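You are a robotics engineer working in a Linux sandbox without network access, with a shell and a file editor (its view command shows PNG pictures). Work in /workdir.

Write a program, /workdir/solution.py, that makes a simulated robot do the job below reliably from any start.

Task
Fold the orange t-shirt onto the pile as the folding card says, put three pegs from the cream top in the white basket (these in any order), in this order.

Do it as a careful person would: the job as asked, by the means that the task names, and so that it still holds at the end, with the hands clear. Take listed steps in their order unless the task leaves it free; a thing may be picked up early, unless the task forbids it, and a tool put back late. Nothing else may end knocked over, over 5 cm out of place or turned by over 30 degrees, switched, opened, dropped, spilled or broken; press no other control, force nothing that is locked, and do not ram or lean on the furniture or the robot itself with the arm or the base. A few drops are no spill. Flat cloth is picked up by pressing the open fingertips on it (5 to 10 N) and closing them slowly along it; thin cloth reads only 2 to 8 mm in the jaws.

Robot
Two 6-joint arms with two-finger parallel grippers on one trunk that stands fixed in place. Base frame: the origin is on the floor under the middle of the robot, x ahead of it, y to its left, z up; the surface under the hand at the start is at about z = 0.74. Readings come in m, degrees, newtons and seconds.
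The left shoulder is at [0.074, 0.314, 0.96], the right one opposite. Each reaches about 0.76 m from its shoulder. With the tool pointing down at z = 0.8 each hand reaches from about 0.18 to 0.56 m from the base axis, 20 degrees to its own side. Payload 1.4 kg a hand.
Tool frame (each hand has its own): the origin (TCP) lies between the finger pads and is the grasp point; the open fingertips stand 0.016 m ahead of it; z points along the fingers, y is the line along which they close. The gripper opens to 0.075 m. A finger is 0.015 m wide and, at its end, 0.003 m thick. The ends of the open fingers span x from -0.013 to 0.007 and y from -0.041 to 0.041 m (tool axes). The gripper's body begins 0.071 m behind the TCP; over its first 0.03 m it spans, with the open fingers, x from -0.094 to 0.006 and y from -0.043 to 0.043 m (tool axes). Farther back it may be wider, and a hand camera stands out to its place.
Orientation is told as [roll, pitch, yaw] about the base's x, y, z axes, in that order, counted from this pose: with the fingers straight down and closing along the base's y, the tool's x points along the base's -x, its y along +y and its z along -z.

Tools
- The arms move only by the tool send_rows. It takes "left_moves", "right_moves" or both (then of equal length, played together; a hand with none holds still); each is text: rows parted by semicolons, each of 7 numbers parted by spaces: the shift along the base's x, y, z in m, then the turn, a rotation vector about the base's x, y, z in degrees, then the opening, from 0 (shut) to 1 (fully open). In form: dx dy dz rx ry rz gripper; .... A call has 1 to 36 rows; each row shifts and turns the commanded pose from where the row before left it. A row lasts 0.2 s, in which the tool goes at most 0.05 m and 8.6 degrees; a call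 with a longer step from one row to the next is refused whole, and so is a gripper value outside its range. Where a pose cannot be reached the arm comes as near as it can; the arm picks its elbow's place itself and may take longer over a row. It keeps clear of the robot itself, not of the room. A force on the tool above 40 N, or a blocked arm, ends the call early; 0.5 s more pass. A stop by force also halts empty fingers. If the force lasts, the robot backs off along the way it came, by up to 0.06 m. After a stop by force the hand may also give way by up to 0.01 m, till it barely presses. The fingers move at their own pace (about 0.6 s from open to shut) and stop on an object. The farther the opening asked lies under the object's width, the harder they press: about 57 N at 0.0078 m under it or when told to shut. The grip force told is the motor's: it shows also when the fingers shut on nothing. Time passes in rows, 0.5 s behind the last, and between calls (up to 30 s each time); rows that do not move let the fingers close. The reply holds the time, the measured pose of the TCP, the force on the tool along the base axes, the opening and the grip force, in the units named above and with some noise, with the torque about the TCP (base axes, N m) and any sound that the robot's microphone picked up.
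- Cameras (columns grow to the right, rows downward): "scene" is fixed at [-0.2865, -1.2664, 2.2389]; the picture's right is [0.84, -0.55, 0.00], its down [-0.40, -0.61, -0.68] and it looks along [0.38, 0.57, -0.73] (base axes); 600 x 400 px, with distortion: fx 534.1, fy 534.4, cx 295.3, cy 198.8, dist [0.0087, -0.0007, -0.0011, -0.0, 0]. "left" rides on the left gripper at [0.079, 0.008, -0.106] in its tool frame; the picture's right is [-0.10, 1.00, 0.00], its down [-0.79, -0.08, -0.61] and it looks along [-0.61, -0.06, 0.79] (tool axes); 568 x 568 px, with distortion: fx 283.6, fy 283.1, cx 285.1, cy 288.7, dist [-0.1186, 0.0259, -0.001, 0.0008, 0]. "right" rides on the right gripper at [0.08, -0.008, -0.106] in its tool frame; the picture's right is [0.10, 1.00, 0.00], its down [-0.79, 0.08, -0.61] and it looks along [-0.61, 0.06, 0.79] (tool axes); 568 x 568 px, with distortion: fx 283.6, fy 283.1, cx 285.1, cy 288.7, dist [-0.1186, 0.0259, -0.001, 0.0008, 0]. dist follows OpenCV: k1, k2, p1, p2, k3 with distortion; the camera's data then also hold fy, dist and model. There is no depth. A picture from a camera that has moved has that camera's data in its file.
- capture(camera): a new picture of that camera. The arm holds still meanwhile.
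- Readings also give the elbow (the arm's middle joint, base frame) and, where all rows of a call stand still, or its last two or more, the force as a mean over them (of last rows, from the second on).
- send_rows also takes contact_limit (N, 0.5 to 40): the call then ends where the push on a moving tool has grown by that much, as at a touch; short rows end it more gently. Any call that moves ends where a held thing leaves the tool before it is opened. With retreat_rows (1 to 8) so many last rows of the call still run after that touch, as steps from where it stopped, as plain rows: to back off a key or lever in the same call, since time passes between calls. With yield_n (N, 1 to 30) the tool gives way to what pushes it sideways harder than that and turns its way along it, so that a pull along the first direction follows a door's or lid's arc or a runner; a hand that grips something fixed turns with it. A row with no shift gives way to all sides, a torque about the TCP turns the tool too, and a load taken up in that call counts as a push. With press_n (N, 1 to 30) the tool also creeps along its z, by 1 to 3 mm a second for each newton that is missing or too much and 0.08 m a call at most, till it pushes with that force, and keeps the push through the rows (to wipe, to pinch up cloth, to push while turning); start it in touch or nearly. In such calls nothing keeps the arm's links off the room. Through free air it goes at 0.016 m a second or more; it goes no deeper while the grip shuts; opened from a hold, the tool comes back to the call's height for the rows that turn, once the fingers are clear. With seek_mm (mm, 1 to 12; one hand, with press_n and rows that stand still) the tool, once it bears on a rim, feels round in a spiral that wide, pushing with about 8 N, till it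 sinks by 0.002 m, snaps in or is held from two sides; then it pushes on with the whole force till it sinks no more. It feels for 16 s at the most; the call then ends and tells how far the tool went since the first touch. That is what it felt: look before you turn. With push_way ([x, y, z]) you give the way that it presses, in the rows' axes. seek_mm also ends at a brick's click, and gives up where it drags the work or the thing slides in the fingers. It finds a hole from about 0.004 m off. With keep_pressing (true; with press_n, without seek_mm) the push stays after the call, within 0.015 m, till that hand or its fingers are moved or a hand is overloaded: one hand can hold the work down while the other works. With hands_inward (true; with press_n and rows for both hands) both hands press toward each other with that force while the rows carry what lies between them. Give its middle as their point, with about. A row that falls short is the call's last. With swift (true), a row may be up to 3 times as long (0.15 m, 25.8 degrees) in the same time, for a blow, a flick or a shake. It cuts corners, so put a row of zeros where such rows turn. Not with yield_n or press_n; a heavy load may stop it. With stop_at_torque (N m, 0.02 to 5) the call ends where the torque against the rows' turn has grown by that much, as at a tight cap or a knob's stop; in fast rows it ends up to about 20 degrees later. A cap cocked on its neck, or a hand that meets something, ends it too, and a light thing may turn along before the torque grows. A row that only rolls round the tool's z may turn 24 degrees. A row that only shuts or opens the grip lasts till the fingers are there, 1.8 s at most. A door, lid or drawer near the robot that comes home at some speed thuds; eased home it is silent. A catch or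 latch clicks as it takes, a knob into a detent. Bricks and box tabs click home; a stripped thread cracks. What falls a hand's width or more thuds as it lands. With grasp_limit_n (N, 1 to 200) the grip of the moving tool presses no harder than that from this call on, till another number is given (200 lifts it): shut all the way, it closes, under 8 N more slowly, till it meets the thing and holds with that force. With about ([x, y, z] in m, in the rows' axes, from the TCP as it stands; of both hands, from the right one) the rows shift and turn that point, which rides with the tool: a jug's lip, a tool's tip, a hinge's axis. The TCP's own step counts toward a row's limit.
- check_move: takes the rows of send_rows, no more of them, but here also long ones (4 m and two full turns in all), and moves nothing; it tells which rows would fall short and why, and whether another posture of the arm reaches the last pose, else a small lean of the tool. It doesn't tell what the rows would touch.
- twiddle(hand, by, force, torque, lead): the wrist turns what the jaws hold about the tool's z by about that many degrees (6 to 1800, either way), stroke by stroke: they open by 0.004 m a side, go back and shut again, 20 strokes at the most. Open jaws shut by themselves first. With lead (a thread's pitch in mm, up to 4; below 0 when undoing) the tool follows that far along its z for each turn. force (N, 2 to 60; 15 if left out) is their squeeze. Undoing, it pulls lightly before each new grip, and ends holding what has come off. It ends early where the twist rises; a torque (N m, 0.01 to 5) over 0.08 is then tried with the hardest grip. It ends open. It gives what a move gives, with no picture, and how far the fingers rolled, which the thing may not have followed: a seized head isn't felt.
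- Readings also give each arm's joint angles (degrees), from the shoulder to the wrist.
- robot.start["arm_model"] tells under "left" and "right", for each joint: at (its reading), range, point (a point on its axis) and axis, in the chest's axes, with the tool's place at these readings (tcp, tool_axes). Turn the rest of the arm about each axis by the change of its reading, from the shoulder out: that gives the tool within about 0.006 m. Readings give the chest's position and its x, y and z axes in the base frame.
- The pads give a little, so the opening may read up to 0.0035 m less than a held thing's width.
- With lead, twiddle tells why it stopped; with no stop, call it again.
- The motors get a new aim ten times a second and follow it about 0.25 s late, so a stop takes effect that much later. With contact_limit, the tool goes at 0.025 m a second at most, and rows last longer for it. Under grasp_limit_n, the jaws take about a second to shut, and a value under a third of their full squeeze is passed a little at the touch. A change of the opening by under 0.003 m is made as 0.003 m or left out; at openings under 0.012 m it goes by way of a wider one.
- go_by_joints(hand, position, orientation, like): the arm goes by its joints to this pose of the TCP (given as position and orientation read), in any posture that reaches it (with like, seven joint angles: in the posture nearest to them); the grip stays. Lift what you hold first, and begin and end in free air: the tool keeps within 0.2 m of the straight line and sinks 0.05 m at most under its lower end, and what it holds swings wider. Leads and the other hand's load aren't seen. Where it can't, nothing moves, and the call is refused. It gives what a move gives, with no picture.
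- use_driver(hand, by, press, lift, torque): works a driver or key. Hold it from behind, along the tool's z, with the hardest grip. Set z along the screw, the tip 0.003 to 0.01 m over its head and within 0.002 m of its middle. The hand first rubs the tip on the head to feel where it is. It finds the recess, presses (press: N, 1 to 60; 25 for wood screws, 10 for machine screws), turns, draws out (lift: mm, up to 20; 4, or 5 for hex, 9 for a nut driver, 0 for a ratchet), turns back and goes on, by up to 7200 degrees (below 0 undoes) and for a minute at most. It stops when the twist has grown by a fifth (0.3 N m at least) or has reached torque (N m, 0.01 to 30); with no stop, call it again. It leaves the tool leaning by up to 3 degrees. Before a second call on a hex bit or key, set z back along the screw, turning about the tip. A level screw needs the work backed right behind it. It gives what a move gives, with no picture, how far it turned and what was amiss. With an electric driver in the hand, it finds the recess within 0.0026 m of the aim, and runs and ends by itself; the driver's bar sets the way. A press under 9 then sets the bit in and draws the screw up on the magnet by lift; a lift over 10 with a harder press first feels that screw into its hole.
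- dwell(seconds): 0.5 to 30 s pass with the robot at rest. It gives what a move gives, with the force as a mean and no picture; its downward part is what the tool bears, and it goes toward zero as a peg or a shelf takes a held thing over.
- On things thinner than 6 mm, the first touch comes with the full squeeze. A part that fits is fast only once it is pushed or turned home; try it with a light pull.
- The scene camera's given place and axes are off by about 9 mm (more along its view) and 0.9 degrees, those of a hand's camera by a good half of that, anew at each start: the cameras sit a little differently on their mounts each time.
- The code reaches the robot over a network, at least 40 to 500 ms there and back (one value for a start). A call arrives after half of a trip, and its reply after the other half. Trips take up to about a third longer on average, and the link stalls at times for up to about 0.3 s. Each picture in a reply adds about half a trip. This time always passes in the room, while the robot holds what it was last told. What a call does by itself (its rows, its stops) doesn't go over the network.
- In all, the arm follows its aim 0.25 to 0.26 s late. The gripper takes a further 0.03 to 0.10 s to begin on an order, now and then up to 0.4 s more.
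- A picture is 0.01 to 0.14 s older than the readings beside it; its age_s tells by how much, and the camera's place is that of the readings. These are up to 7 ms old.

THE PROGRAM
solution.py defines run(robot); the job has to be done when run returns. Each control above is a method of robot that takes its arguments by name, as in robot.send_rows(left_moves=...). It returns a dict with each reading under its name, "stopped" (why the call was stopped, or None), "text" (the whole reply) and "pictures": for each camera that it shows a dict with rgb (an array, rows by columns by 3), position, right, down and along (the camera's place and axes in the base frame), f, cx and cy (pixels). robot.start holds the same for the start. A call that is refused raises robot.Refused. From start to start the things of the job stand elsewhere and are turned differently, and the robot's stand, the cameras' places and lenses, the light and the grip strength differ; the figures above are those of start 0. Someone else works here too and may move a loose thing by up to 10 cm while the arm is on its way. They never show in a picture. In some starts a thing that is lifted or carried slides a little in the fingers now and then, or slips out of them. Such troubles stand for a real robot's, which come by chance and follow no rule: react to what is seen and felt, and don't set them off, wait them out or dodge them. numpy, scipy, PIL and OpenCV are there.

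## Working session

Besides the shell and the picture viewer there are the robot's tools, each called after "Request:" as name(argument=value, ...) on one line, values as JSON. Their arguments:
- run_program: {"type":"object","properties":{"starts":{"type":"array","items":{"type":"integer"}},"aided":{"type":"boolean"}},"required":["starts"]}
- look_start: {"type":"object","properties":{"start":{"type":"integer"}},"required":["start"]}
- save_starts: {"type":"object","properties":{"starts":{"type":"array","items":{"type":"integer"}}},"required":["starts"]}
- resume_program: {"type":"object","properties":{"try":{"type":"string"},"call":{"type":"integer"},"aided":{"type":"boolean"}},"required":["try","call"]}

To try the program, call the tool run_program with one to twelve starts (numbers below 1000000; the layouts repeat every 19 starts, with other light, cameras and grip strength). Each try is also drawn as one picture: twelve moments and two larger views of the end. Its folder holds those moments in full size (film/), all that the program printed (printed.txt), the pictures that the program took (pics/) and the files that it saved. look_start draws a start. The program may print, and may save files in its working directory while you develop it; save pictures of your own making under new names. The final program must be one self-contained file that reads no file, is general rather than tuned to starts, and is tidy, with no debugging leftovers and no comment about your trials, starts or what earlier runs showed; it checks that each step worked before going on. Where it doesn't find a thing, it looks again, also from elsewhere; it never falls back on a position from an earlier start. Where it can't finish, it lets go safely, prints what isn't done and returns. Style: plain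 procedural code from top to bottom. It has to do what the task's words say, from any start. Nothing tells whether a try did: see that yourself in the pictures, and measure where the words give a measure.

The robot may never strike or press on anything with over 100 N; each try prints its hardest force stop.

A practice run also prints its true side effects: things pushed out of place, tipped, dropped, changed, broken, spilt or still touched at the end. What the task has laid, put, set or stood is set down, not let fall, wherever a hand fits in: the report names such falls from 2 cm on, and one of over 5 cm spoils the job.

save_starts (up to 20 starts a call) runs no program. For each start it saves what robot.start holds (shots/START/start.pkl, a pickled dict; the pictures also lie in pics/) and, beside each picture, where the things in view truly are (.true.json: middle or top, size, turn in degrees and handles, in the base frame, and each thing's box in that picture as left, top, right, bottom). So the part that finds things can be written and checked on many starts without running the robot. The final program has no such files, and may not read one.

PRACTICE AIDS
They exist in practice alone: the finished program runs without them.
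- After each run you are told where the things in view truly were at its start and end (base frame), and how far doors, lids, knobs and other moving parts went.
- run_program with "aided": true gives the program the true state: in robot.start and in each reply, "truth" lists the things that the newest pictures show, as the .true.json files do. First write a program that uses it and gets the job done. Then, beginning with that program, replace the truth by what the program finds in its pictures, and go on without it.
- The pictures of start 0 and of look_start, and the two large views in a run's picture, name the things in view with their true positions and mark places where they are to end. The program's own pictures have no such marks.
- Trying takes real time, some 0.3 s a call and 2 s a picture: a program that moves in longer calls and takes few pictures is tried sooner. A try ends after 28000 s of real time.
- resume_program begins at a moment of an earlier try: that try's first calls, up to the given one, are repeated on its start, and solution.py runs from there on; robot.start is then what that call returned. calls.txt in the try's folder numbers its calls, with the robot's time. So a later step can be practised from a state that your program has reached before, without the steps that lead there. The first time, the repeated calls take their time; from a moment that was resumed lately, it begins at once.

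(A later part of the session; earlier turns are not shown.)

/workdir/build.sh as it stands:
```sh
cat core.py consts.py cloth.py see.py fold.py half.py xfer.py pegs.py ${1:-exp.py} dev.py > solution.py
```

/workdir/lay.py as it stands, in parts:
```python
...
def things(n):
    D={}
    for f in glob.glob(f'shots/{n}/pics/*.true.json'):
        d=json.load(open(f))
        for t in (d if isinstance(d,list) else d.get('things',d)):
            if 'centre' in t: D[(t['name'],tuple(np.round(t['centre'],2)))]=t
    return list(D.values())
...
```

```bash
cd /workdir && cat pegs.py dev.py mock.py
```

```text
# ---------------------------------------------------------------- the pegs

def hand_points(tip, axes, opening):
    """Points on the fingers, the gripper's body and its camera."""
    fingers = [[x, side * (opening / 2 + 0.004 + 0.2 * back), -back] for back in np.arange(0, 0.085, 0.012)
               for x in (-0.013 - 0.3 * back, 0.007) for side in (-1, 1)]
    body = [[x, y, -0.087] for x in np.linspace(-0.094, 0.006, 6) for y in (-0.048, 0, 0.048)]
    camera = [[x, y, -0.1] for x in (0.04, 0.06, 0.08, 0.1) for y in (-0.026, 0, 0.026)]
    return tip + np.array(fingers + body + camera) @ axes.T


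def boxes_around(job, peg=None):
    """All that stands on the table but this peg, as (frame, half length and half width, top)."""
    basket, (length, width) = job["basket"], BASKET[1] - 0.005
    walls = [(np.r_[to_world(basket, middle), basket[2]], np.array(half), BASKET_RIM) for side in (-1, 1)
             for middle, half in (([side * length, 0], [0.006, width]), ([0, side * width], [length, 0.006]))]
    return (walls + [(job["pile"], PILE[1] + 0.01, PILE_TOP + 0.045)] + [thing + (TABLE + 0.03,) for thing in job["others"]]
            + [(other, PEG, TABLE + 0.016) for other in job["pegs"] if other is not peg])


def room_for(boxes, points):
    return min(np.c_[np.abs(to_frame(frame, points)) - half, points[:, 2] - top].max(1).min() for frame, half, top in boxes)


def peg_grasp(job, hand, peg):
    """The pose that takes the peg by its sides, keeping off its neighbours and off whatever stands beyond it."""
    boxes, best = boxes_around(job, peg), (np.inf, None)
    ways = [(0.6 * abs(lean) + 1.5 * abs(roll) + 1.2 * abs(skew) + 25 * abs(along), yaw + skew, lean, roll, along)
            for yaw in (peg[2], peg[2] + np.pi) for skew in (0, -0.25, 0.25) for lean in np.arange(-0.6, 0.61, 0.1)
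            for roll in np.arange(-0.4, 0.41, 0.1) for along in (0, -0.015, 0.015)]
    for cost, yaw, lean, roll, along in sorted(ways):
        tip, axes = at(to_world(peg, [along, 0]), TABLE + 0.001), tool_axes(yaw, lean, roll)
        if cost < best[0] and reaches(job, hand, tip, axes, 0.07) and reaches(job, hand, tip + 0.04 * UP, axes):
            points = hand_points(tip, axes, PEG_OPENING)
            beyond = np.maximum((points - tip)[:, :2] * [1, SIDE[hand]], 0).max(0)
            outermost = [peg[0] > 0.42, SIDE[hand] * (peg[1] - to_world(job["first"], MIDDLE)[1]) > 0.5]
            cost += 80 * max(0.0, 0.01 - room_for(boxes, points)) + 15 * np.maximum(beyond - 0.05, 0) @ outermost
            best = min(best, (cost, (tip, axes)), key=lambda pair: pair[0])
    say("peg grasp", hand, peg, best[0])
    if best[1] is None:
        raise Trouble("a peg is out of reach")
    return best[1]


def over(job, hand, tip, axes, height):
    return within_reach(job, hand, at(tip, TABLE + height), axes, 0.8)


def pick_peg(job, hand, peg):
    """Looks at the peg from close by, takes it and lifts it; returns its outline in the tool's axes."""
    for _ in range(4):
        tip, axes = peg_grasp(job, hand, peg)
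        travel(job, {hand: over(job, hand, tip, axes, 0.11) + (PEG_OPENING / FULL_OPEN,)})
        view = look(job, hand)
        keep(view, tag="peg")
        seen = [frame for frame, half in blue_things(view) if 0.018 < half[0] < 0.052 and half[1] < 0.022
                and not in_basket(job, frame) and np.linalg.norm(frame[:2] - peg[:2]) < 0.16]
        if not seen:
            raise Trouble("a peg is not where it was")
        found = min(seen, key=lambda frame: np.linalg.norm(frame[:2] - peg[:2]))
        moved = np.linalg.norm(found[:2] - peg[:2]) > 0.02 or abs(wrap(found[2] - peg[2], np.pi)) > 0.25
        say("peg seen", found, (found - peg)[:2] * 1000, true_peg(job, found))
        peg[:] = np.r_[found[:2], peg[2] + wrap(found[2] - peg[2], np.pi)]
        if not moved:
            break
    tip, axes = peg_grasp(job, hand, peg)
    travel(job, {hand: over(job, hand, tip, axes, 0.07) + (PEG_OPENING / FULL_OPEN,)})
    touch_down(job, {hand: (tip[:2], axes, PEG_OPENING)}, 1.0, TABLE + 0.001, 0.04)
    shut(job, [hand], 30)
    tip, axes = true_pose(job, hand)
    say("peg held", job["reply"][hand + "_width"], *miss(job, [hand]))
    if not 0.006 < job["reply"][hand + "_width"] < 0.024:
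        play(job, {hand: [(tip, axes, PEG_OPENING / FULL_OPEN)] * 3})
        raise Trouble("the fingers missed a peg")
    move(job, (0.025, {hand: over(job, hand, tip, axes, 0.04) + (0.0,)}), (FAST, {hand: over(job, hand, tip, axes, 0.11) + (0.0,)}))
    job["pegs"] = [other for other in job["pegs"] if other is not peg]
    outline = np.array([at(to_world(np.r_[tip[:2], peg[2]], [u, v]), TABLE) for u in np.linspace(-PEG[0], PEG[0], 7) for v in (-PEG[1], PEG[1])])
    return (outline - tip) @ axes


def in_basket(job, peg):
    return clearance([(job["basket"], BASKET[1])], peg[None, :2]) < 0


def resting_pose(job, hand, outline, spots, floor):
    """A pose that lays the held peg flat at one of the spots, clear of all else; None if there is none."""
    boxes, best = boxes_around(job), (np.inf, None)
    normal = np.linalg.svd(outline - outline.mean(0))[2][2]
    level = turn(np.arccos(abs(normal[2])) * unit(np.cross(normal * -np.sign(normal[2]), [0, 0, -1])))
    for rank, spot in enumerate(spots):
        for swing in (0, 0.4, -0.4, 0.8, -0.8, 1.2, -1.2, 1.55, -1.55):
            flat = tool_axes(bearing(spot - job[hand]["base"]) + swing) @ level
            cost = 0.02 * rank + 0.1 * abs(swing)
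            if cost > best[0] or inverse(job[hand], at(spot, floor), flat)[1] < -0.35:
                continue
            try:
                tip, axes = within_reach(job, hand, at(spot, floor), flat)
            except Trouble:
                continue
            heights = (outline @ axes.T)[:, 2]
            tip[2] = floor + 0.001 - heights.min()
            points = np.vstack([hand_points(tip, axes, 0.03), tip + outline @ axes.T])
            cost += 30 * np.ptp(heights) + 100 * np.linalg.norm(tip[:2] - spot) + 80 * max(0.0, 0.014 - room_for(boxes, points))
            best = min(best, (cost, (tip, axes)), key=lambda pair: pair[0])
    say("resting", hand, best[0], best[1] and best[1][0])
    return best[1] if best[0] < 2.0 else None


def check_held(job, hand):
    if job["reply"][hand + "_width"] < 0.005:
        raise Trouble("a peg has slipped out of the fingers")


def set_down(job, hand, outline, tip, axes):
    """Lowers the held peg to this pose, lets go and rises; returns the peg's frame."""
    check_held(job, hand)
    move(job, (0.03, {hand: (tip + 0.015 * UP, axes, 0.0)}), (FAST, {}))
    check_held(job, hand)
    trim(job, [hand])
    play(job, {hand: [(tip + z * UP, axes, grip) for z, grip in ((0.007, 0), (0, 0), (0, 0), (0, 0.25), (0, 0.4), (0, 0.4))]})
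    say("set down", *miss(job, [hand]))
    move(job, (0.025, {hand: over(job, hand, tip, axes, 0.06) + (0.4,)}), (FAST, {hand: over(job, hand, tip, axes, 0.12) + (0.4,)}))
    job["pegs"].append(np.r_[tip[:2], bearing(axes @ (outline[-1] - outline[1]))])
    return job["pegs"][-1]


def basket_spots(job, hand):
    spots = [to_world(job["basket"], [u, v]) for u in (0, -0.022, 0.022, -0.044, 0.044, -0.06, 0.06)
             for v in (0, -0.026, 0.026, -0.052, 0.052, -0.07, 0.07)]
    return sorted(spots, key=lambda spot: np.linalg.norm(spot - job["basket"][:2]) + 0.3 * np.linalg.norm(spot - job[hand]["base"]))


def put_in_basket(job, hand, outline):
    """Takes the held peg over the basket, makes sure that the basket is still there and lays the peg in it."""
    for _ in range(3):
        pose = resting_pose(job, hand, outline, basket_spots(job, hand), BASKET_FLOOR)
        if pose is None:
            raise Trouble("the basket is out of reach")
        travel(job, {hand: over(job, hand, *pose, 0.12) + (0.0,)})
        check_held(job, hand)
        view = look(job, hand)
        keep(view, tag="basket")
        basket, seen = find_basket(job, [view])
        say("basket seen", basket, seen, (basket - job["basket"]) * 1000)
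        if seen < 0.3 or np.linalg.norm(basket[:2] - job["basket"][:2]) < 0.025:
            break
        job["basket"] = basket
    set_down(job, hand, outline, *pose)


def park(job, hands):
    y = to_world(job["first"], MIDDLE)[1]
    travel(job, {hand: within_reach(job, hand, np.array([0.28, y / 2 + SIDE[hand] * 0.32, 0.98]), tool_axes(0.0)) + (1.0,) for hand in hands})


def hand_over(job, outline):
    """Lays the peg that the right hand holds on a free place that the left hand reaches."""
    things = things_on_table(job)
    spots = [np.array([x, y]) for x in np.arange(max(job["edge"] + 0.09, 0.3), 0.48, 0.03) for y in np.arange(-0.12, 0.13, 0.03)]
    spots.sort(key=lambda spot: max(np.linalg.norm(spot - job[hand]["base"]) for hand in HANDS)
               + 5 * max(0.0, 0.11 - clearance(things, spot[None])))
    pose = resting_pose(job, "right", outline, spots[:6], TABLE)
    if pose is None:
        raise Trouble("there is no free place to hand a peg over")
    travel(job, {"right": over(job, "right", *pose, 0.11) + (0.0,)})
    peg = set_down(job, "right", outline, *pose)
    park(job, ["right"])
    return peg


def bring_peg(job, peg):
    """Brings one peg into the basket, from the right hand to the left by way of the table where need be."""
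    if np.linalg.norm(peg[:2] - job["left"]["base"]) > max(0.55, np.linalg.norm(peg[:2] - job["right"]["base"])):
        park(job, ["left"])
        peg = hand_over(job, pick_peg(job, "right", peg))
    put_in_basket(job, "left", pick_peg(job, "left", peg))


def gather_pegs(job):
    """Brings loose pegs to the basket till the pictures show three in it."""
    for round_ in range(7):
        stage("pegs")
        views = look_around(job, round_ // 2)
        basket, seen = find_basket(job, views)
        if seen > 0.3:
            job["basket"] = basket
        views.append(look_at(job, "left", job["basket"][:2], 0.0, 0.26))
        job["basket"], seen = find_basket(job, views)
        job["pegs"], job["others"] = find_pegs(views)
        loose = [peg for peg in job["pegs"] if not in_basket(job, peg)]
        say("ROUND", round_, job["basket"], seen, job["pegs"], len(loose))
        if seen < 0.3:
            continue
        if len(job["pegs"]) - len(loose) >= 3:
            return
        park(job, HANDS)
        for peg in sorted(loose, key=lambda peg: -peg[1]):
            try:
                bring_peg(job, peg)
            except Trouble as trouble:
                print("Trying again:", trouble)
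                say("TROUBLE", trouble)
                lift_off(job, [hand for hand in HANDS if job[hand]["goal"][0][2] < TABLE + 0.1], 0.1)
                break
    raise Trouble("not all three pegs are in the basket")


# ================================================================ development only
import os, pickle, time, sys, traceback
np.set_printoptions(precision=4, suppress=True, linewidth=200)
LOG, T0, JOB = [], time.time(), {}
def say(*a):
    with open("say.txt", "a") as f: print(*a, file=f)
class Spy:
    def __init__(self, robot):
        self.robot, self.start, self.n, self.refused = robot, robot.start, 0, robot.Refused
        self.Refused = robot.Refused
        LOG.append(("start", {}, robot.start))
    def __getattr__(self, name):
        def call(**kw):
            r = getattr(self.robot, name)(**kw); self.n += 1
            LOG.append((name, kw, r))
            if "t" in r:
                extra = [l for l in r["text"].split("\n") if any(w in l for w in ("reach", "sound", "heard", "itself", "left the", "slid"))]
                say(f"  #{self.n} {name} {[k for k in kw if 'moves' not in k]} t={r['t']} wall={time.time()-T0:.0f} stop={r['stopped']}", *[f"| {h[0]} {r[h+'_position']} F{r[h+'_force']} w{r[h+'_width']} {r[h+'_gripper_force']}" for h in HANDS if h + "_moves" in kw], *extra)
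            return r
        return call
def start_number():
    return int(os.getcwd().split("start")[-1].split("_")[0])
def truth(name):
    for _, _, r in LOG[::-1]:
        for t in r.get("truth", []):
            if t["name"] == name and "centre" in t: return t
def truth_frame(T):
    c = np.array(T['own_corners'])[:, :2]; o = (c[0] + c[1]) / 2; u = (c[2] + c[3]) / 2 - o
    v = (c[0] - c[1]) + (c[3] - c[2]); u2 = np.array([v[1], -v[0]]); u = u2 * np.sign(u2 @ u)
    return np.r_[o, bearing(u)]
SHOTS, STAGE = [], ["survey"]
def stage(tag): STAGE[0] = tag
def snap(job, tag, *names):
    for n in names: keep(look(job, n), tag=tag)
def keep(*views, tag=None):
    for v in views: SHOTS.append((tag or STAGE[0], {k: x for k, x in v.items() if k not in ("smooth", "edges", "tint")}))
def miss(job, hands):
    out = []
    for h in hands:
        tip, axes = true_pose(job, h)
        out += [h[0], np.round((tip - job[h]["goal"][0]) * 1000, 1), "rot", np.round(np.degrees(axes.T @ turn_vector(axes @ job[h]["goal"][1].T)), 1)]
    return out
def as_mine(job, t, turn_by=0):
    return np.r_[to_world(job["first"], to_frame(job["true0"], np.array((t.get("centre") or t["top"])[:2]))), wrap(np.radians(t["yaw"] + turn_by) + wrap(job["first"][2] - job["true0"][2]))]
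def all_truth(): return [t for _, _, r in LOG for t in r.get("truth", [])]
def true_pile(job):
    T = [t for t in all_truth() if t["name"] == "folded orange t-shirt" and "centre" in t and t["centre"][2] > 0.76]
    return as_mine(job, T[-1], 90) if T and "true0" in job else np.zeros(3)
def true_peg(job, found):
    T = [as_mine(job, t) for t in LOG[-1][2].get("truth", []) if t["name"] == "peg"]
    return min([(found - t)[:2] * 1000 for t in T], key=np.linalg.norm) if T else None
def mark(job, tag, **extra):
    state = {k: v for k, v in job.items() if k not in ("robot", "reply", "opening views")}
    pickle.dump((job["robot"].n, state, extra), open(f"mark_{tag}.pkl", "wb"))
    say("MARK", tag, "call", job["robot"].n)
_run = run
def run(robot):
    try:
        _run(Spy(robot))
    except Exception:
        say(traceback.format_exc()); print(traceback.format_exc()[-300:])
    finally:
        pickle.dump(SHOTS, open("shots.pkl", "wb"))
        pickle.dump([(a, b, {k: v for k, v in c.items() if k != "pictures"}) for a, b, c in LOG], open("log.pkl", "wb"))
def mock_patch(m):
    global track, fold_line, find_shape, blue_things
    fold_line = lambda *a, **k: np.poly1d([0.092])
    track = lambda views, frame, *a, **k: (frame, 100)
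    _find = find_shape
    find_shape = lambda views, votes, outline, *a: (m.pile, 1.0) if outline is PILE else (m.basket, 1.0) if outline is BASKET else _find(views, votes, outline, *a)
    blue_things = lambda view: [(p.copy(), PEG) for p in m.pegs] + m.trays
    global set_down
    _set = set_down
    def set_down(job, *a):
        p = _set(job, *a); m.pegs[m.last] = p.copy(); return p
    global pick_peg
    _pick = pick_peg
    def pick_peg(job, hand, peg):
        m.last = int(np.argmin([np.linalg.norm((p - peg)[:2]) for p in m.pegs])); m.width = 0.012; return _pick(job, hand, peg)
# kinematic mock: python3 mock.py startnumber...  (runs solution.py in /tmp/mock_startN)
import sys,os,pickle,copy,importlib.util,shutil
import core as C
from core import *
from lay import things,tframe
class Refused(Exception): pass
class Mock:
    Refused=Refused
    def __init__(s,n):
        s.start=pickle.load(open(f'/workdir/shots/{n%19}/start.pkl','rb')); os.chdir('/workdir'); s.things=things(n%19)
        s.arm={h:make_arm(s.start,h) for h in HANDS}; s.pose={h:read_pose(s.start,h) for h in HANDS}; s.grip={h:1. for h in HANDS}; s.t=0
        s.cam={h:(s.pose[h][1].T@(np.array(p['position'])-s.pose[h][0]), s.pose[h][1].T@np.array([p['right'],p['down'],p['along']]).T) for h in HANDS for p in [s.start['pictures'][h]]}
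        s.shirt=[tframe(t) for t in s.things if 'own_corners' in t][0]
        P=[t for t in s.things if 'folded' in t['name'] and t['centre'][2]>.76]
        if not P:
            x,y,a={1:(.443,-.593,-16),2:(.45,-.68,0),5:(.45,-.62,0)}[n%19]; P=[dict(name='folded orange t-shirt',centre=[x,y,.771],size=[.189,.229,.021],yaw=a-90)]; s.things+=P
        s.pile=np.r_[P[0]['centre'][:2],np.radians(P[0]['yaw']+90)]
        fr=lambda t:np.r_[t['centre'][:2],np.radians(t['yaw'])]; s.width=.006
        s.basket=[fr(t) for t in s.things if t['name']=='white basket'][0]; s.pegs=[fr(t) for t in s.things if t['name']=='peg']; s.trays=[(fr(t),np.array(t['size'][:2])/2) for t in s.things if 'tray' in t['name']]
        while len(s.pegs)<3: s.pegs.append(np.array([.27,-.64,1.])); print('made up a peg')
        s.q={h:read_joints(s.start,h) for h in HANDS}; s.start['truth']=s.things
    def ik(s,h,pose):
        a=s.arm[h]; q,room=inverse(a,pose[0]+TIP*pose[1][:,2],pose[1]); q[3]-=WRIST_SAG*np.sin(np.sum((q-SQUARE_ARM)[1:4])); return q,room
    def reply(s,text=''):
        r={'t':round(s.t,1),'stopped':None,'text':text,'pictures':{}}
        for h in HANDS:
            q=np.zeros(7); q[JOINTS]=np.degrees(s.q[h]); p,a=forward(s.arm[h],s.q[h])[:2]
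            r.update({h+'_position':list(np.round(p,4)),h+'_orientation':list(Rotation.from_matrix(a@DOWN).as_euler('xyz',degrees=True)),h+'_force':[0,0,max(0,(CLOTH-(p+TIP*a[:,2])[2])/(0.0062*np.linalg.norm(p[:2]-s.arm[h]['base'])))],h+'_width':max(s.width,s.grip[h]*.075),h+'_gripper_force':50,h+'_joint angles':list(q)})
        return r
    def send_rows(s,**kw):
        text=''
        for h in HANDS:
            if h+'_moves' not in kw: continue
            rows=np.array([[float(x) for x in r.split()] for r in kw[h+'_moves'].split(';')]); assert len(rows)<=36
            for i,r in enumerate(rows):
                assert np.linalg.norm(r[:3])<=.05 and np.linalg.norm(r[3:6])<=8.6 and 0<=r[6]<=1,r
                s.pose[h]=(s.pose[h][0]+r[:3],turn(np.radians(r[3:6]))@s.pose[h][1]); s.grip[h]=r[6]
                q,room=s.ik(h,s.pose[h]); s.q[h]=q
                if room<-0.005: text+=f'\n{h} out of reach row {i} room {room:.3f} q {np.degrees(q).round()}'
        s.t+=.2*len(rows)+.5
        if text: print('  REACH',round(s.t,1),text.split('\n')[1])
        return s.reply(text)
    def capture(s,camera):
        p=dict(s.start['pictures'][camera])
        if camera in HANDS:
            t,a=forward(s.arm[camera],s.q[camera])[:2]; A=a@s.cam[camera][1]; p.update(position=t+a@s.cam[camera][0],right=A[:,0],down=A[:,1],along=A[:,2])
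            t,a=true_forward(s.arm[camera],s.q[camera])[:2]; v=dict(p,place=t+a@s.cam[camera][0],axes=a@s.cam[camera][1])
            im=np.full((568,568,3),(170,165,150),np.uint8)
            P=to_world(s.shirt,np.vstack([np.linspace(a,b,20) for a,b in zip(OUTLINE,np.roll(OUTLINE,-1,0))])); px=project(v,np.c_[P,np.full(len(P),CLOTH)])
            cv2.fillPoly(im,[np.round(px[px[:,0]>-999]*8).astype(np.int32)],(200,120,20),shift=3); p['rgb']=im
        return {'pictures':{camera:p},'text':'','stopped':None}
for n in map(int,sys.argv[1:]):
    m=Mock(n); d=f'/tmp/mock_start{n}'; shutil.rmtree(d,ignore_errors=True); os.makedirs(d); os.chdir(d)
    spec=importlib.util.spec_from_file_location('sol','/workdir/solution.py'); M=importlib.util.module_from_spec(spec); spec.loader.exec_module(M)
    if hasattr(M,'mock_patch'): M.mock_patch(m)
    worst={}
    def note(k,v):
        k=(M.STAGE[0],k); worst[k]=min(worst.get(k,9),v)
    def bones(arm,tip,axes):
        tcp,tool,P,D=true_forward(arm,inverse(arm,tip,axes)[0]); chain=[P[2],P[3],tcp-0.166*tool[:,2],tcp-0.08*tool[:,2]]
        return np.vstack([np.linspace(a,b,6) for a,b in zip(chain,chain[1:])]+[tcp+tool@[0.06,0,-0.106],tcp+tool@[-0.06,0,-0.09]])
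    BODY=np.vstack([HAND_CORNERS,[[0.1,0,-0.09],[0.079,0.025,-0.09],[0.079,-0.025,-0.09]]])
    def spy(job,paths,_play=M.play,**k):
        for i in range(len(next(iter(paths.values())))):
            P={h:paths[h][i][:2] if h in paths else job[h]['goal'] for h in HANDS}
            a,b=(bones(job[h],*P[h]) for h in HANDS); note('arms',np.linalg.norm(a[:,None]-b,axis=-1).min()-0.135)
            for h in paths:
                pts=P[h][0]+(BODY-[0,0,TIP])@P[h][1].T; note('table',pts[:,2].min()-TABLE-.01); note('room',inverse(job[h],*P[h])[1]-0.02); note('body',body_gap(job,h,*P[h])+.013)
                for t in m.things:
                    if t['name'] in('white basket','folding card','folded orange t-shirt'):
                        g=np.c_[np.abs(to_frame(np.r_[t['centre'][:2],np.radians(t['yaw'])],pts))-np.array(t['size'][:2])/2,pts[:,2]-t['centre'][2]-t['size'][2]/2]
                        note(t['name'][:8],g.max(1).min())
        return _play(job,paths,**k)
    M.play=spy
    if os.environ.get('PEGS'): M.BASE['cloth']=False
    import time; t0=time.time(); M.run(m); print('start',n,'t',round(m.t,1),'cpu',round(time.time()-t0),{f'{a}.{b}':round(v*1000) for (a,b),v in worst.items() if v<0.012})
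    os.system("grep -hE '^('\"${G:-zzz}\"'|Trouble|TROUBLE|.*Error)' say.txt | cut -c1-170")
```

```bash
cd /workdir && python3 - <<'E'
s=open('mock.py').read()
s=s.replace("""            cv2.fillPoly(im,[np.round(px[px[:,0]>-999]*8).astype(np.int32)],(200,120,20),shift=3); p['rgb']=im""","""            if (px[:,0]>-999).sum()>2: cv2.fillPoly(im,[np.round(px[px[:,0]>-999]*8).astype(np.int32)],(200,120,20),shift=3)
            p['rgb']=im""")
open('mock.py','w').write(s)
E
sh build.sh; G='peg grasp|resting|ROUND|THINGS' python3 mock.py 38; cat /tmp/mock_start38/say.txt | grep -v '^  #' | tail -40
```

```text
THINGS 1.0 1.0 [ 0.397  -0.503  -0.0349] [ 0.424   0.294  -1.6581] [array([ 0.22  , -0.562 , -1.3614]), array([ 0.338 ,  0.467 , -2.5831]), array([0.436 , 0.449 , 3.0718]
ROUND 0 [ 0.424   0.294  -1.6581] 1.0 [array([ 0.22  , -0.562 , -1.3614]), array([ 0.338 ,  0.467 , -2.5831]), array([0.436 , 0.449 , 3.0718])] 3
peg grasp left [ 0.338   0.467  -2.5831] 0.4467985042748768
peg grasp left [ 0.338   0.467  -2.5831] 0.4467985042748768
resting left 0.02000000000000061 [0.3981 0.2963 0.7451]
peg grasp left [0.436  0.449  3.0718] 0.31739881270104464
peg grasp left [0.436  0.449  3.0718] 0.31739881270104464
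resting left 0.6060554184585111 [0.3943 0.2524 0.7444]
peg grasp right [ 0.22   -0.562  -1.3614] 1.2480841018972024
peg grasp right [ 0.22   -0.562  -1.3614] 1.2480841018972024
resting right 4.338977094286989e-15 [0.3    0.     0.7422]
peg grasp left [0.3    0.     0.8886] 2.331468351712829e-16
peg grasp left [0.3    0.     0.8886] 2.331468351712829e-16
resting left 0.5600000000000012 [0.4537 0.3356 0.7435]
ROUND 1 [ 0.424   0.294  -1.6581] 1.0 [array([ 0.4537,  0.3356, -0.7198]), array([0.3981, 0.2963, 3.1195]), array([0.3943, 0.2524, 3.003 ])] 0
start 38 t 246.3 cpu 13 {'around.body': 8, 'far.arms': -1, 'turned.arms': -28, 'packet.arms': -27, 'staged.arms': -22}
MARK pat1 call 109
MARK pat2 call 112
MARK pat3 call 115
ROUND 0 [ 0.424   0.294  -1.6581] 1.0 [array([ 0.22  , -0.562 , -1.3614]), array([ 0.338 ,  0.467 , -2.5831]), array([0.436 , 0.449 , 3.0718])] 3
peg grasp left [ 0.338   0.467  -2.5831] 0.4467985042748768
peg seen [ 0.338   0.467  -2.5831] [0. 0.] None
peg grasp left [ 0.338   0.467  -2.5831] 0.4467985042748768
above l [-5.9 -0.1 -5.5] rot [-0.5  0.8  0.6]
down l [-6.6 -7.8 -4.8] rot [-0.3  3.  -0.6]
peg held 0.012 l [-6.6 -7.8 -4.8] rot [-0.3  3.  -0.6]
resting left 0.02000000000000061 [0.3981 0.2963 0.7451]
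basket seen [ 0.424   0.294  -1.6581] 1.0 [0. 0. 0.]
set down l [3.  2.3 1.4] rot [0.3 0.4 0.6]
peg grasp left [0.436  0.449  3.0718] 0.31739881270104464
peg seen [0.436  0.449  3.0718] [0. 0.] None
peg grasp left [0.436  0.449  3.0718] 0.31739881270104464
above l [-4.2 -1.2 -7.2] rot [0.6 0.5 0.4]
down l [-9.4 -4.9 -5. ] rot [ 1.   2.8 -0.1]
peg held 0.012 l [-9.4 -4.9 -5. ] rot [ 1.   2.8 -0.1]
resting left 0.6060554184585111 [0.3943 0.2524 0.7444]
basket seen [ 0.424   0.294  -1.6581] 1.0 [0. 0. 0.]
set down l [1.9 1.2 0.8] rot [-0.3  0.5 -0.6]
peg grasp right [ 0.22   -0.562  -1.3614] 1.2480841018972024
peg seen [ 0.22   -0.562  -1.3614] [0. 0.] None
peg grasp right [ 0.22   -0.562  -1.3614] 1.2480841018972024
above r [-4.2  3.  -5.7] rot [0.6 0.6 0.6]
down r [ 0.8  5.7 -1.8] rot [0.3 1.5 0.3]
peg held 0.012 r [ 0.8  5.7 -1.8] rot [0.3 1.5 0.3]
resting right 4.338977094286989e-15 [0.3    0.     0.7422]
set down r [ 2.4 -0.7  0.5] rot [-0.3  0.6 -0.7]
peg grasp left [0.3    0.     0.8886] 2.331468351712829e-16
peg seen [0.3    0.     0.8886] [0. 0.] None
peg grasp left [0.3    0.     0.8886] 2.331468351712829e-16
above l [-3.2  2.6 -7.5] rot [-0.7 -0.3 -0.6]
down l [ 0.3  4.  -2.5] rot [-1.2 -0.8 -0.6]
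peg held 0.012 l [ 0.3  4.  -2.5] rot [-1.2 -0.8 -0.6]
resting left 0.5600000000000012 [0.4537 0.3356 0.7435]
basket seen [ 0.424   0.294  -1.6581] 1.0 [0. 0. 0.]
set down l [ 1.  -2.7  0.4] rot [0.7 0.2 0.6]
ROUND 1 [ 0.424   0.294  -1.6581] 1.0 [array([ 0.4537,  0.3356, -0.7198]), array([0.3981, 0.2963, 3.1195]), array([0.3943, 0.2524, 3.003 ])] 0
```

```bash
cd /workdir && (G='far flap place|folding place|lining up|resting|peg grasp' python3 mock.py 0 1 2 3 4 5 6 7 8 > /tmp/m1.txt 2>&1 &  G='far flap place|folding place|lining up|resting|peg grasp' python3 mock.py 9 10 11 12 13 14 15 16 17 18 > /tmp/m2.txt 2>&1; wait); cat /tmp/m1.txt /tmp/m2.txt | uniq | cut -c1-200
```

```text
far flap place 0.011999999999999993 [-0.1432  0.02  ] 89.99999999999999
folding place 0.16400000000000003 [ 0.236  -0.0385  0.    ] [0.142 0.04 ]
lining up 0.10640084674953258 [ 0.3011 -0.0394 -0.0349] [-59.078   -0.8557 -34.9066] bend 0.0 distance 0.45999999999999996
peg grasp left [ 0.338   0.467  -2.5831] 0.4467985042748768
resting left 0.02000000000000014 [0.3981 0.2963 0.7451]
peg grasp left [0.436  0.449  3.0718] 0.31739881270104464
resting left 0.6060182235688583 [0.3943 0.2524 0.7444]
peg grasp right [ 0.22   -0.562  -1.3614] 1.2480841018972024
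resting right 1.5742615544489524e-15 [0.3    0.     0.7422]
peg grasp left [0.3    0.     0.8886] 2.331468351712829e-16
resting left 0.5600000000000008 [0.4537 0.3356 0.7435]
start 0 t 238.9 cpu 13 {'far.arms': -1, 'turned.arms': -37, 'packet.arms': -27, 'staged.arms': -22}
Traceback (most recent call last):
  File "/workdir/mock.py", line 54, in <module>
    m=Mock(n); d=f'/tmp/mock_start{n}'; shutil.rmtree(d,ignore_errors=True); os.makedirs(d); os.chdir(d)
  File "/workdir/mock.py", line 19, in __init__
    s.basket=[fr(t) for t in s.things if t['name']=='white basket'][0]; s.pegs=[fr(t) for t in s.things if t['name']=='peg']; s.trays=[(fr(t),np.array(t['size'][:2])/2) for t in s.things if 'tray' in 
             ~~~~~~~~~~~~~~~~~~~~~~~~~~~~~~~~~~~~~~~~~~~~~~~~~~~~~~^^^
IndexError: list index out of range
Traceback (most recent call last):
  File "/workdir/mock.py", line 54, in <module>
    m=Mock(n); d=f'/tmp/mock_start{n}'; shutil.rmtree(d,ignore_errors=True); os.makedirs(d); os.chdir(d)
  File "/workdir/mock.py", line 19, in __init__
    s.basket=[fr(t) for t in s.things if t['name']=='white basket'][0]; s.pegs=[fr(t) for t in s.things if t['name']=='peg']; s.trays=[(fr(t),np.array(t['size'][:2])/2) for t in s.things if 'tray' in 
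             ~~~~~~~~~~~~~~~~~~~~~~~~~~~~~~~~~~~~~~~~~~~~~~~~~~~~~~^^^
IndexError: list index out of range
```

```bash
cd /workdir && cat lay.py; python3 - <<'E'
from lay import things
for n in range(19):
    T=things(n)
    print(n,[(t['name'][:8],[round(x,2) for x in t['centre'][:2]],round(t['yaw'])) for t in T if t['name'] in('peg','white basket') or 'tray' in t['name']])
E
```

```text
import json,glob,pickle
from core import *
def things(n):
    D={}
    for f in glob.glob(f'shots/{n}/pics/*.true.json'):
        d=json.load(open(f))
        for t in (d if isinstance(d,list) else d.get('things',d)):
            if 'centre' in t: D[(t['name'],tuple(np.round(t['centre'],2)))]=t
    return list(D.values())
def tframe(T):
    c = np.array(T['own_corners'])[:, :2]; o = (c[0] + c[1]) / 2; u = (c[2] + c[3]) / 2 - o
    v = (c[0] - c[1]) + (c[3] - c[2]); u2 = np.array([v[1], -v[0]]); u = u2 * np.sign(u2 @ u)
    return np.r_[o, bearing(u)]
if __name__=='__main__':
    tiles=[];S=240
    P=lambda p:np.round(np.stack([(0.7-np.array(p)[...,1])*S,(0.95-np.array(p)[...,0])*S],-1)).astype(np.int32)
    for n in range(19):
        im=np.full((int(0.95*S),int(1.65*S),3),255,np.uint8)
        for x in np.arange(0,1,.1): cv2.line(im,P([x,.7]),P([x,-1]),(225,225,225))
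        for y in np.arange(-.9,.7,.1): cv2.line(im,P([0,y]),P([1,y]),(225,225,225) if abs(y)>.01 else (150,150,150))
        for s in(1,-1):
            for r in (.53,.65): cv2.circle(im,P([.06,s*.3]),int(r*S),(150,200,150))
        line=f'{n:2d}'
        for t in things(n):
            if 'own_corners' in t:
                f=tframe(t); cv2.polylines(im,[P(to_world(f,OUTLINE))],True,(0,120,255),2); c=to_world(f,[.22,0]); line+=f' shirt {c[0]:.3f} {c[1]:+.3f} {np.degrees(f[2]):+.0f}'
            elif 'size' in t:
                a,b=t['size'][:2]; f=np.r_[t['centre'][:2],np.radians(t['yaw'])]
                col={'peg':(255,0,0),'white basket':(90,90,90),'blue scrap tray':(255,180,0)}.get(t['name'],(0,0,200) if 'folded' in t['name'] else (0,160,0))
                cv2.polylines(im,[P(to_world(f,np.array([[1,1],[1,-1],[-1,-1],[-1,1]])*[a/2,b/2]))],True,col,1)
                if 'folded' in t['name'] and t['centre'][2]>.76: pl=f' pile {f[0]:.3f} {f[1]:+.3f} {t["yaw"]+90:+.0f} r={np.hypot(f[0]-.06,f[1]+.3):.2f} b={np.degrees(np.arctan2(f[1]+.3,f[0]-.06)):.0f}'
        print(line,pl)
        cv2.putText(im,str(n),(3,15),0,.6,(0,0,0),2); cv2.rectangle(im,(0,0),im.shape[1::-1],(0,0,0)); tiles.append(im)
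    tiles.append(tiles[0]*0+255)
    cv2.imwrite('v/lay.png',np.vstack([np.hstack(tiles[i:i+4]) for i in range(0,20,4)]))
0 [('peg', [0.22, -0.56], -78), ('peg', [0.34, 0.47], -148), ('peg', [0.44, 0.45], 176), ('white ba', [0.42, 0.29], -95), ('blue scr', [0.28, -0.71], -90)]
1 [('peg', [0.26, -0.54], -105), ('peg', [0.45, 0.44], 30), ('peg', [0.57, 0.24], 105)]
2 [('peg', [0.27, -0.64], -20), ('peg', [0.44, 0.28], 43), ('peg', [0.32, 0.1], -136)]
3 [('peg', [0.54, -0.61], 54), ('peg', [0.26, 0.39], 168), ('peg', [0.41, 0.65], -37), ('blue scr', [0.28, -0.61], -90), ('white ba', [0.45, 0.42], -81)]
4 [('peg', [0.41, 0.57], -41), ('peg', [0.34, 0.45], 64), ('peg', [0.52, -0.59], 110), ('white ba', [0.66, 0.39], -13)]
5 [('peg', [0.44, 0.15], 57), ('peg', [0.25, -0.6], 11), ('peg', [0.43, 0.44], 162)]
6 [('peg', [0.31, 0.38], 22), ('peg', [0.28, -0.51], 80), ('peg', [0.4, 0.5], 17), ('blue scr', [0.33, -0.71], -90), ('white ba', [0.54, 0.33], -117)]
7 [('peg', [0.37, -0.57], 114), ('peg', [0.35, 0.3], -174), ('peg', [0.34, 0.18], 50), ('white ba', [0.55, 0.2], -75), ('blue scr', [0.38, -0.81], -90)]
8 [('peg', [0.41, 0.59], -40), ('peg', [0.45, -0.62], -135), ('peg', [0.25, 0.39], 150), ('white ba', [0.42, 0.4], -86), ('blue scr', [0.28, -0.61], -90)]
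9 [('peg', [0.33, 0.19], 14), ('peg', [0.36, 0.28], -129), ('peg', [0.27, -0.81], -33), ('blue scr', [0.28, -0.91], -90)]
10 [('peg', [0.28, -0.69], 87), ('peg', [0.36, 0.39], 28), ('peg', [0.34, 0.17], 116)]
11 [('peg', [0.45, 0.62], -82), ('peg', [0.53, -0.56], -172), ('peg', [0.28, 0.52], -57), ('blue scr', [0.33, -0.56], -90), ('white ba', [0.51, 0.45], -89)]
12 [('peg', [0.3, -0.57], 100), ('peg', [0.46, 0.41], -123), ('peg', [0.37, 0.47], 174), ('blue scr', [0.33, -0.76], -90)]
13 [('peg', [0.24, 0.35], 96), ('peg', [0.29, -0.52], -60), ('peg', [0.58, 0.48], -53), ('white ba', [0.48, 0.28], -71), ('blue scr', [0.28, -0.76], -90)]
14 [('peg', [0.35, -0.55], 69), ('peg', [0.38, 0.28], -159), ('peg', [0.36, 0.16], -86), ('white ba', [0.57, 0.26], -124), ('blue scr', [0.38, -0.81], -90)]
15 [('peg', [0.27, 0.11], -37), ('peg', [0.35, 0.39], 134), ('peg', [0.24, -0.62], 123), ('white ba', [0.45, 0.22], -84)]
16 [('peg', [0.42, 0.52], -2), ('peg', [0.65, 0.32], -105), ('peg', [0.28, -0.62], 6), ('white ba', [0.48, 0.34], -93), ('blue scr', [0.33, -0.76], -90)]
17 [('peg', [0.29, -0.52], 142), ('peg', [0.32, 0.26], -73), ('peg', [0.47, 0.47], 2), ('white ba', [0.5, 0.26], -73), ('blue scr', [0.33, -0.76], -90)]
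18 [('peg', [0.42, 0.54], 53), ('peg', [0.24, 0.43], 135), ('peg', [0.23, -0.57], 168), ('white ba', [0.46, 0.34], -64), ('blue scr', [0.28, -0.76], -90)]
```

```bash
cd /workdir && python3 - <<'E'
import glob,pickle,re,json,numpy as np
B={}
for f in glob.glob('runs/*/log.pkl'):
    n=int(re.search(r'start(\d+)',f).group(1))%19
    try: L=pickle.load(open(f,'rb'))
    except Exception as e: continue
    for _,_,r in L:
        for t in r.get('truth',[]):
            if t['name']=='white basket' and n not in B and 'centre' in t: B[n]=(t['centre'],t['yaw'])
for f in glob.glob('shots/*/pics/*.true.json'):
    n=int(f.split('/')[1]); d=json.load(open(f))
    for t in (d if isinstance(d,list) else d.get('things',d)):
        if t['name']=='white basket' and n not in B: print(n,t)
print(sorted(B.items()))
E
ls shots/1 shots/1/pics
```

```text
5 {'name': 'white basket', 'top': [0.76, 0.244, 0.744], 'size': [0.18, 0.2], 'yaw': 2.0}
5 {'name': 'white basket', 'top': [0.76, 0.244, 0.744], 'size': [0.18, 0.2], 'yaw': 2.0}
5 {'name': 'white basket', 'top': [0.76, 0.244, 0.744], 'size': [0.18, 0.2], 'yaw': 2.0}
13 {'name': 'white basket', 'centre': [0.479, 0.278, 0.765], 'size': [0.195, 0.215, 0.05], 'yaw': -71.0, 'tilt': 0, 'foot_top_z': [0.74, 0.79], 'box': [198, 132, 262, 181]}
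13 {'name': 'white basket', 'centre': [0.479, 0.278, 0.765], 'size': [0.195, 0.215, 0.05], 'yaw': -71.0, 'tilt': 0, 'foot_top_z': [0.74, 0.79], 'box': [557, 297, 581, 359]}
13 {'name': 'white basket', 'centre': [0.479, 0.278, 0.765], 'size': [0.195, 0.215, 0.05], 'yaw': -71.0, 'tilt': 0, 'foot_top_z': [0.74, 0.79], 'box': [91, 257, 257, 376]}
10 {'name': 'white basket', 'top': [0.737, 0.261, 0.744], 'size': [0.18, 0.2], 'yaw': -5.0}
10 {'name': 'white basket', 'top': [0.737, 0.261, 0.744], 'size': [0.18, 0.2], 'yaw': -5.0}
10 {'name': 'white basket', 'top': [0.737, 0.261, 0.744], 'size': [0.18, 0.2], 'yaw': -5.0}
12 {'name': 'white basket', 'top': [0.774, 0.462, 0.744], 'size': [0.18, 0.2], 'yaw': 83.0}
12 {'name': 'white basket', 'top': [0.774, 0.462, 0.744], 'size': [0.18, 0.2], 'yaw': 83.0}
12 {'name': 'white basket', 'top': [0.774, 0.462, 0.744], 'size': [0.18, 0.2], 'yaw': 83.0}
1 {'name': 'white basket', 'top': [0.684, 0.414, 0.744], 'size': [0.18, 0.2], 'yaw': 77.0}
1 {'name': 'white basket', 'top': [0.684, 0.414, 0.744], 'size': [0.18, 0.2], 'yaw': 77.0}
1 {'name': 'white basket', 'top': [0.684, 0.414, 0.744], 'size': [0.18, 0.2], 'yaw': 77.0}
[(0, ([0.424, 0.294, 0.765], -95.0)), (2, ([0.717, 0.04, 0.765], -107.0)), (3, ([0.445, 0.425, 0.765], -81.0)), (4, ([0.664, 0.392, 0.765], -13.0)), (6, ([0.54, 0.329, 0.765], -117.0)), (7, ([0.552, 0.199, 0.765], -75.0)), (8, ([0.421, 0.401, 0.765], -86.0)), (9, ([0.714, 0.191, 0.765], -161.0)), (11, ([0.514, 0.453, 0.765], -89.0)), (14, ([0.573, 0.258, 0.765], -124.0)), (15, ([0.447, 0.218, 0.765], -84.0)), (16, ([0.48, 0.338, 0.765], -93.0)), (17, ([0.5, 0.258, 0.765], -73.0)), (18, ([0.458, 0.337, 0.765], -64.0))]
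shots/1:
pics
start.pkl

shots/1/pics:
000_left.json
000_left.png
000_left.true.json
000_right.json
000_right.png
000_right.true.json
000_scene.json
000_scene.png
000_scene.true.json
```

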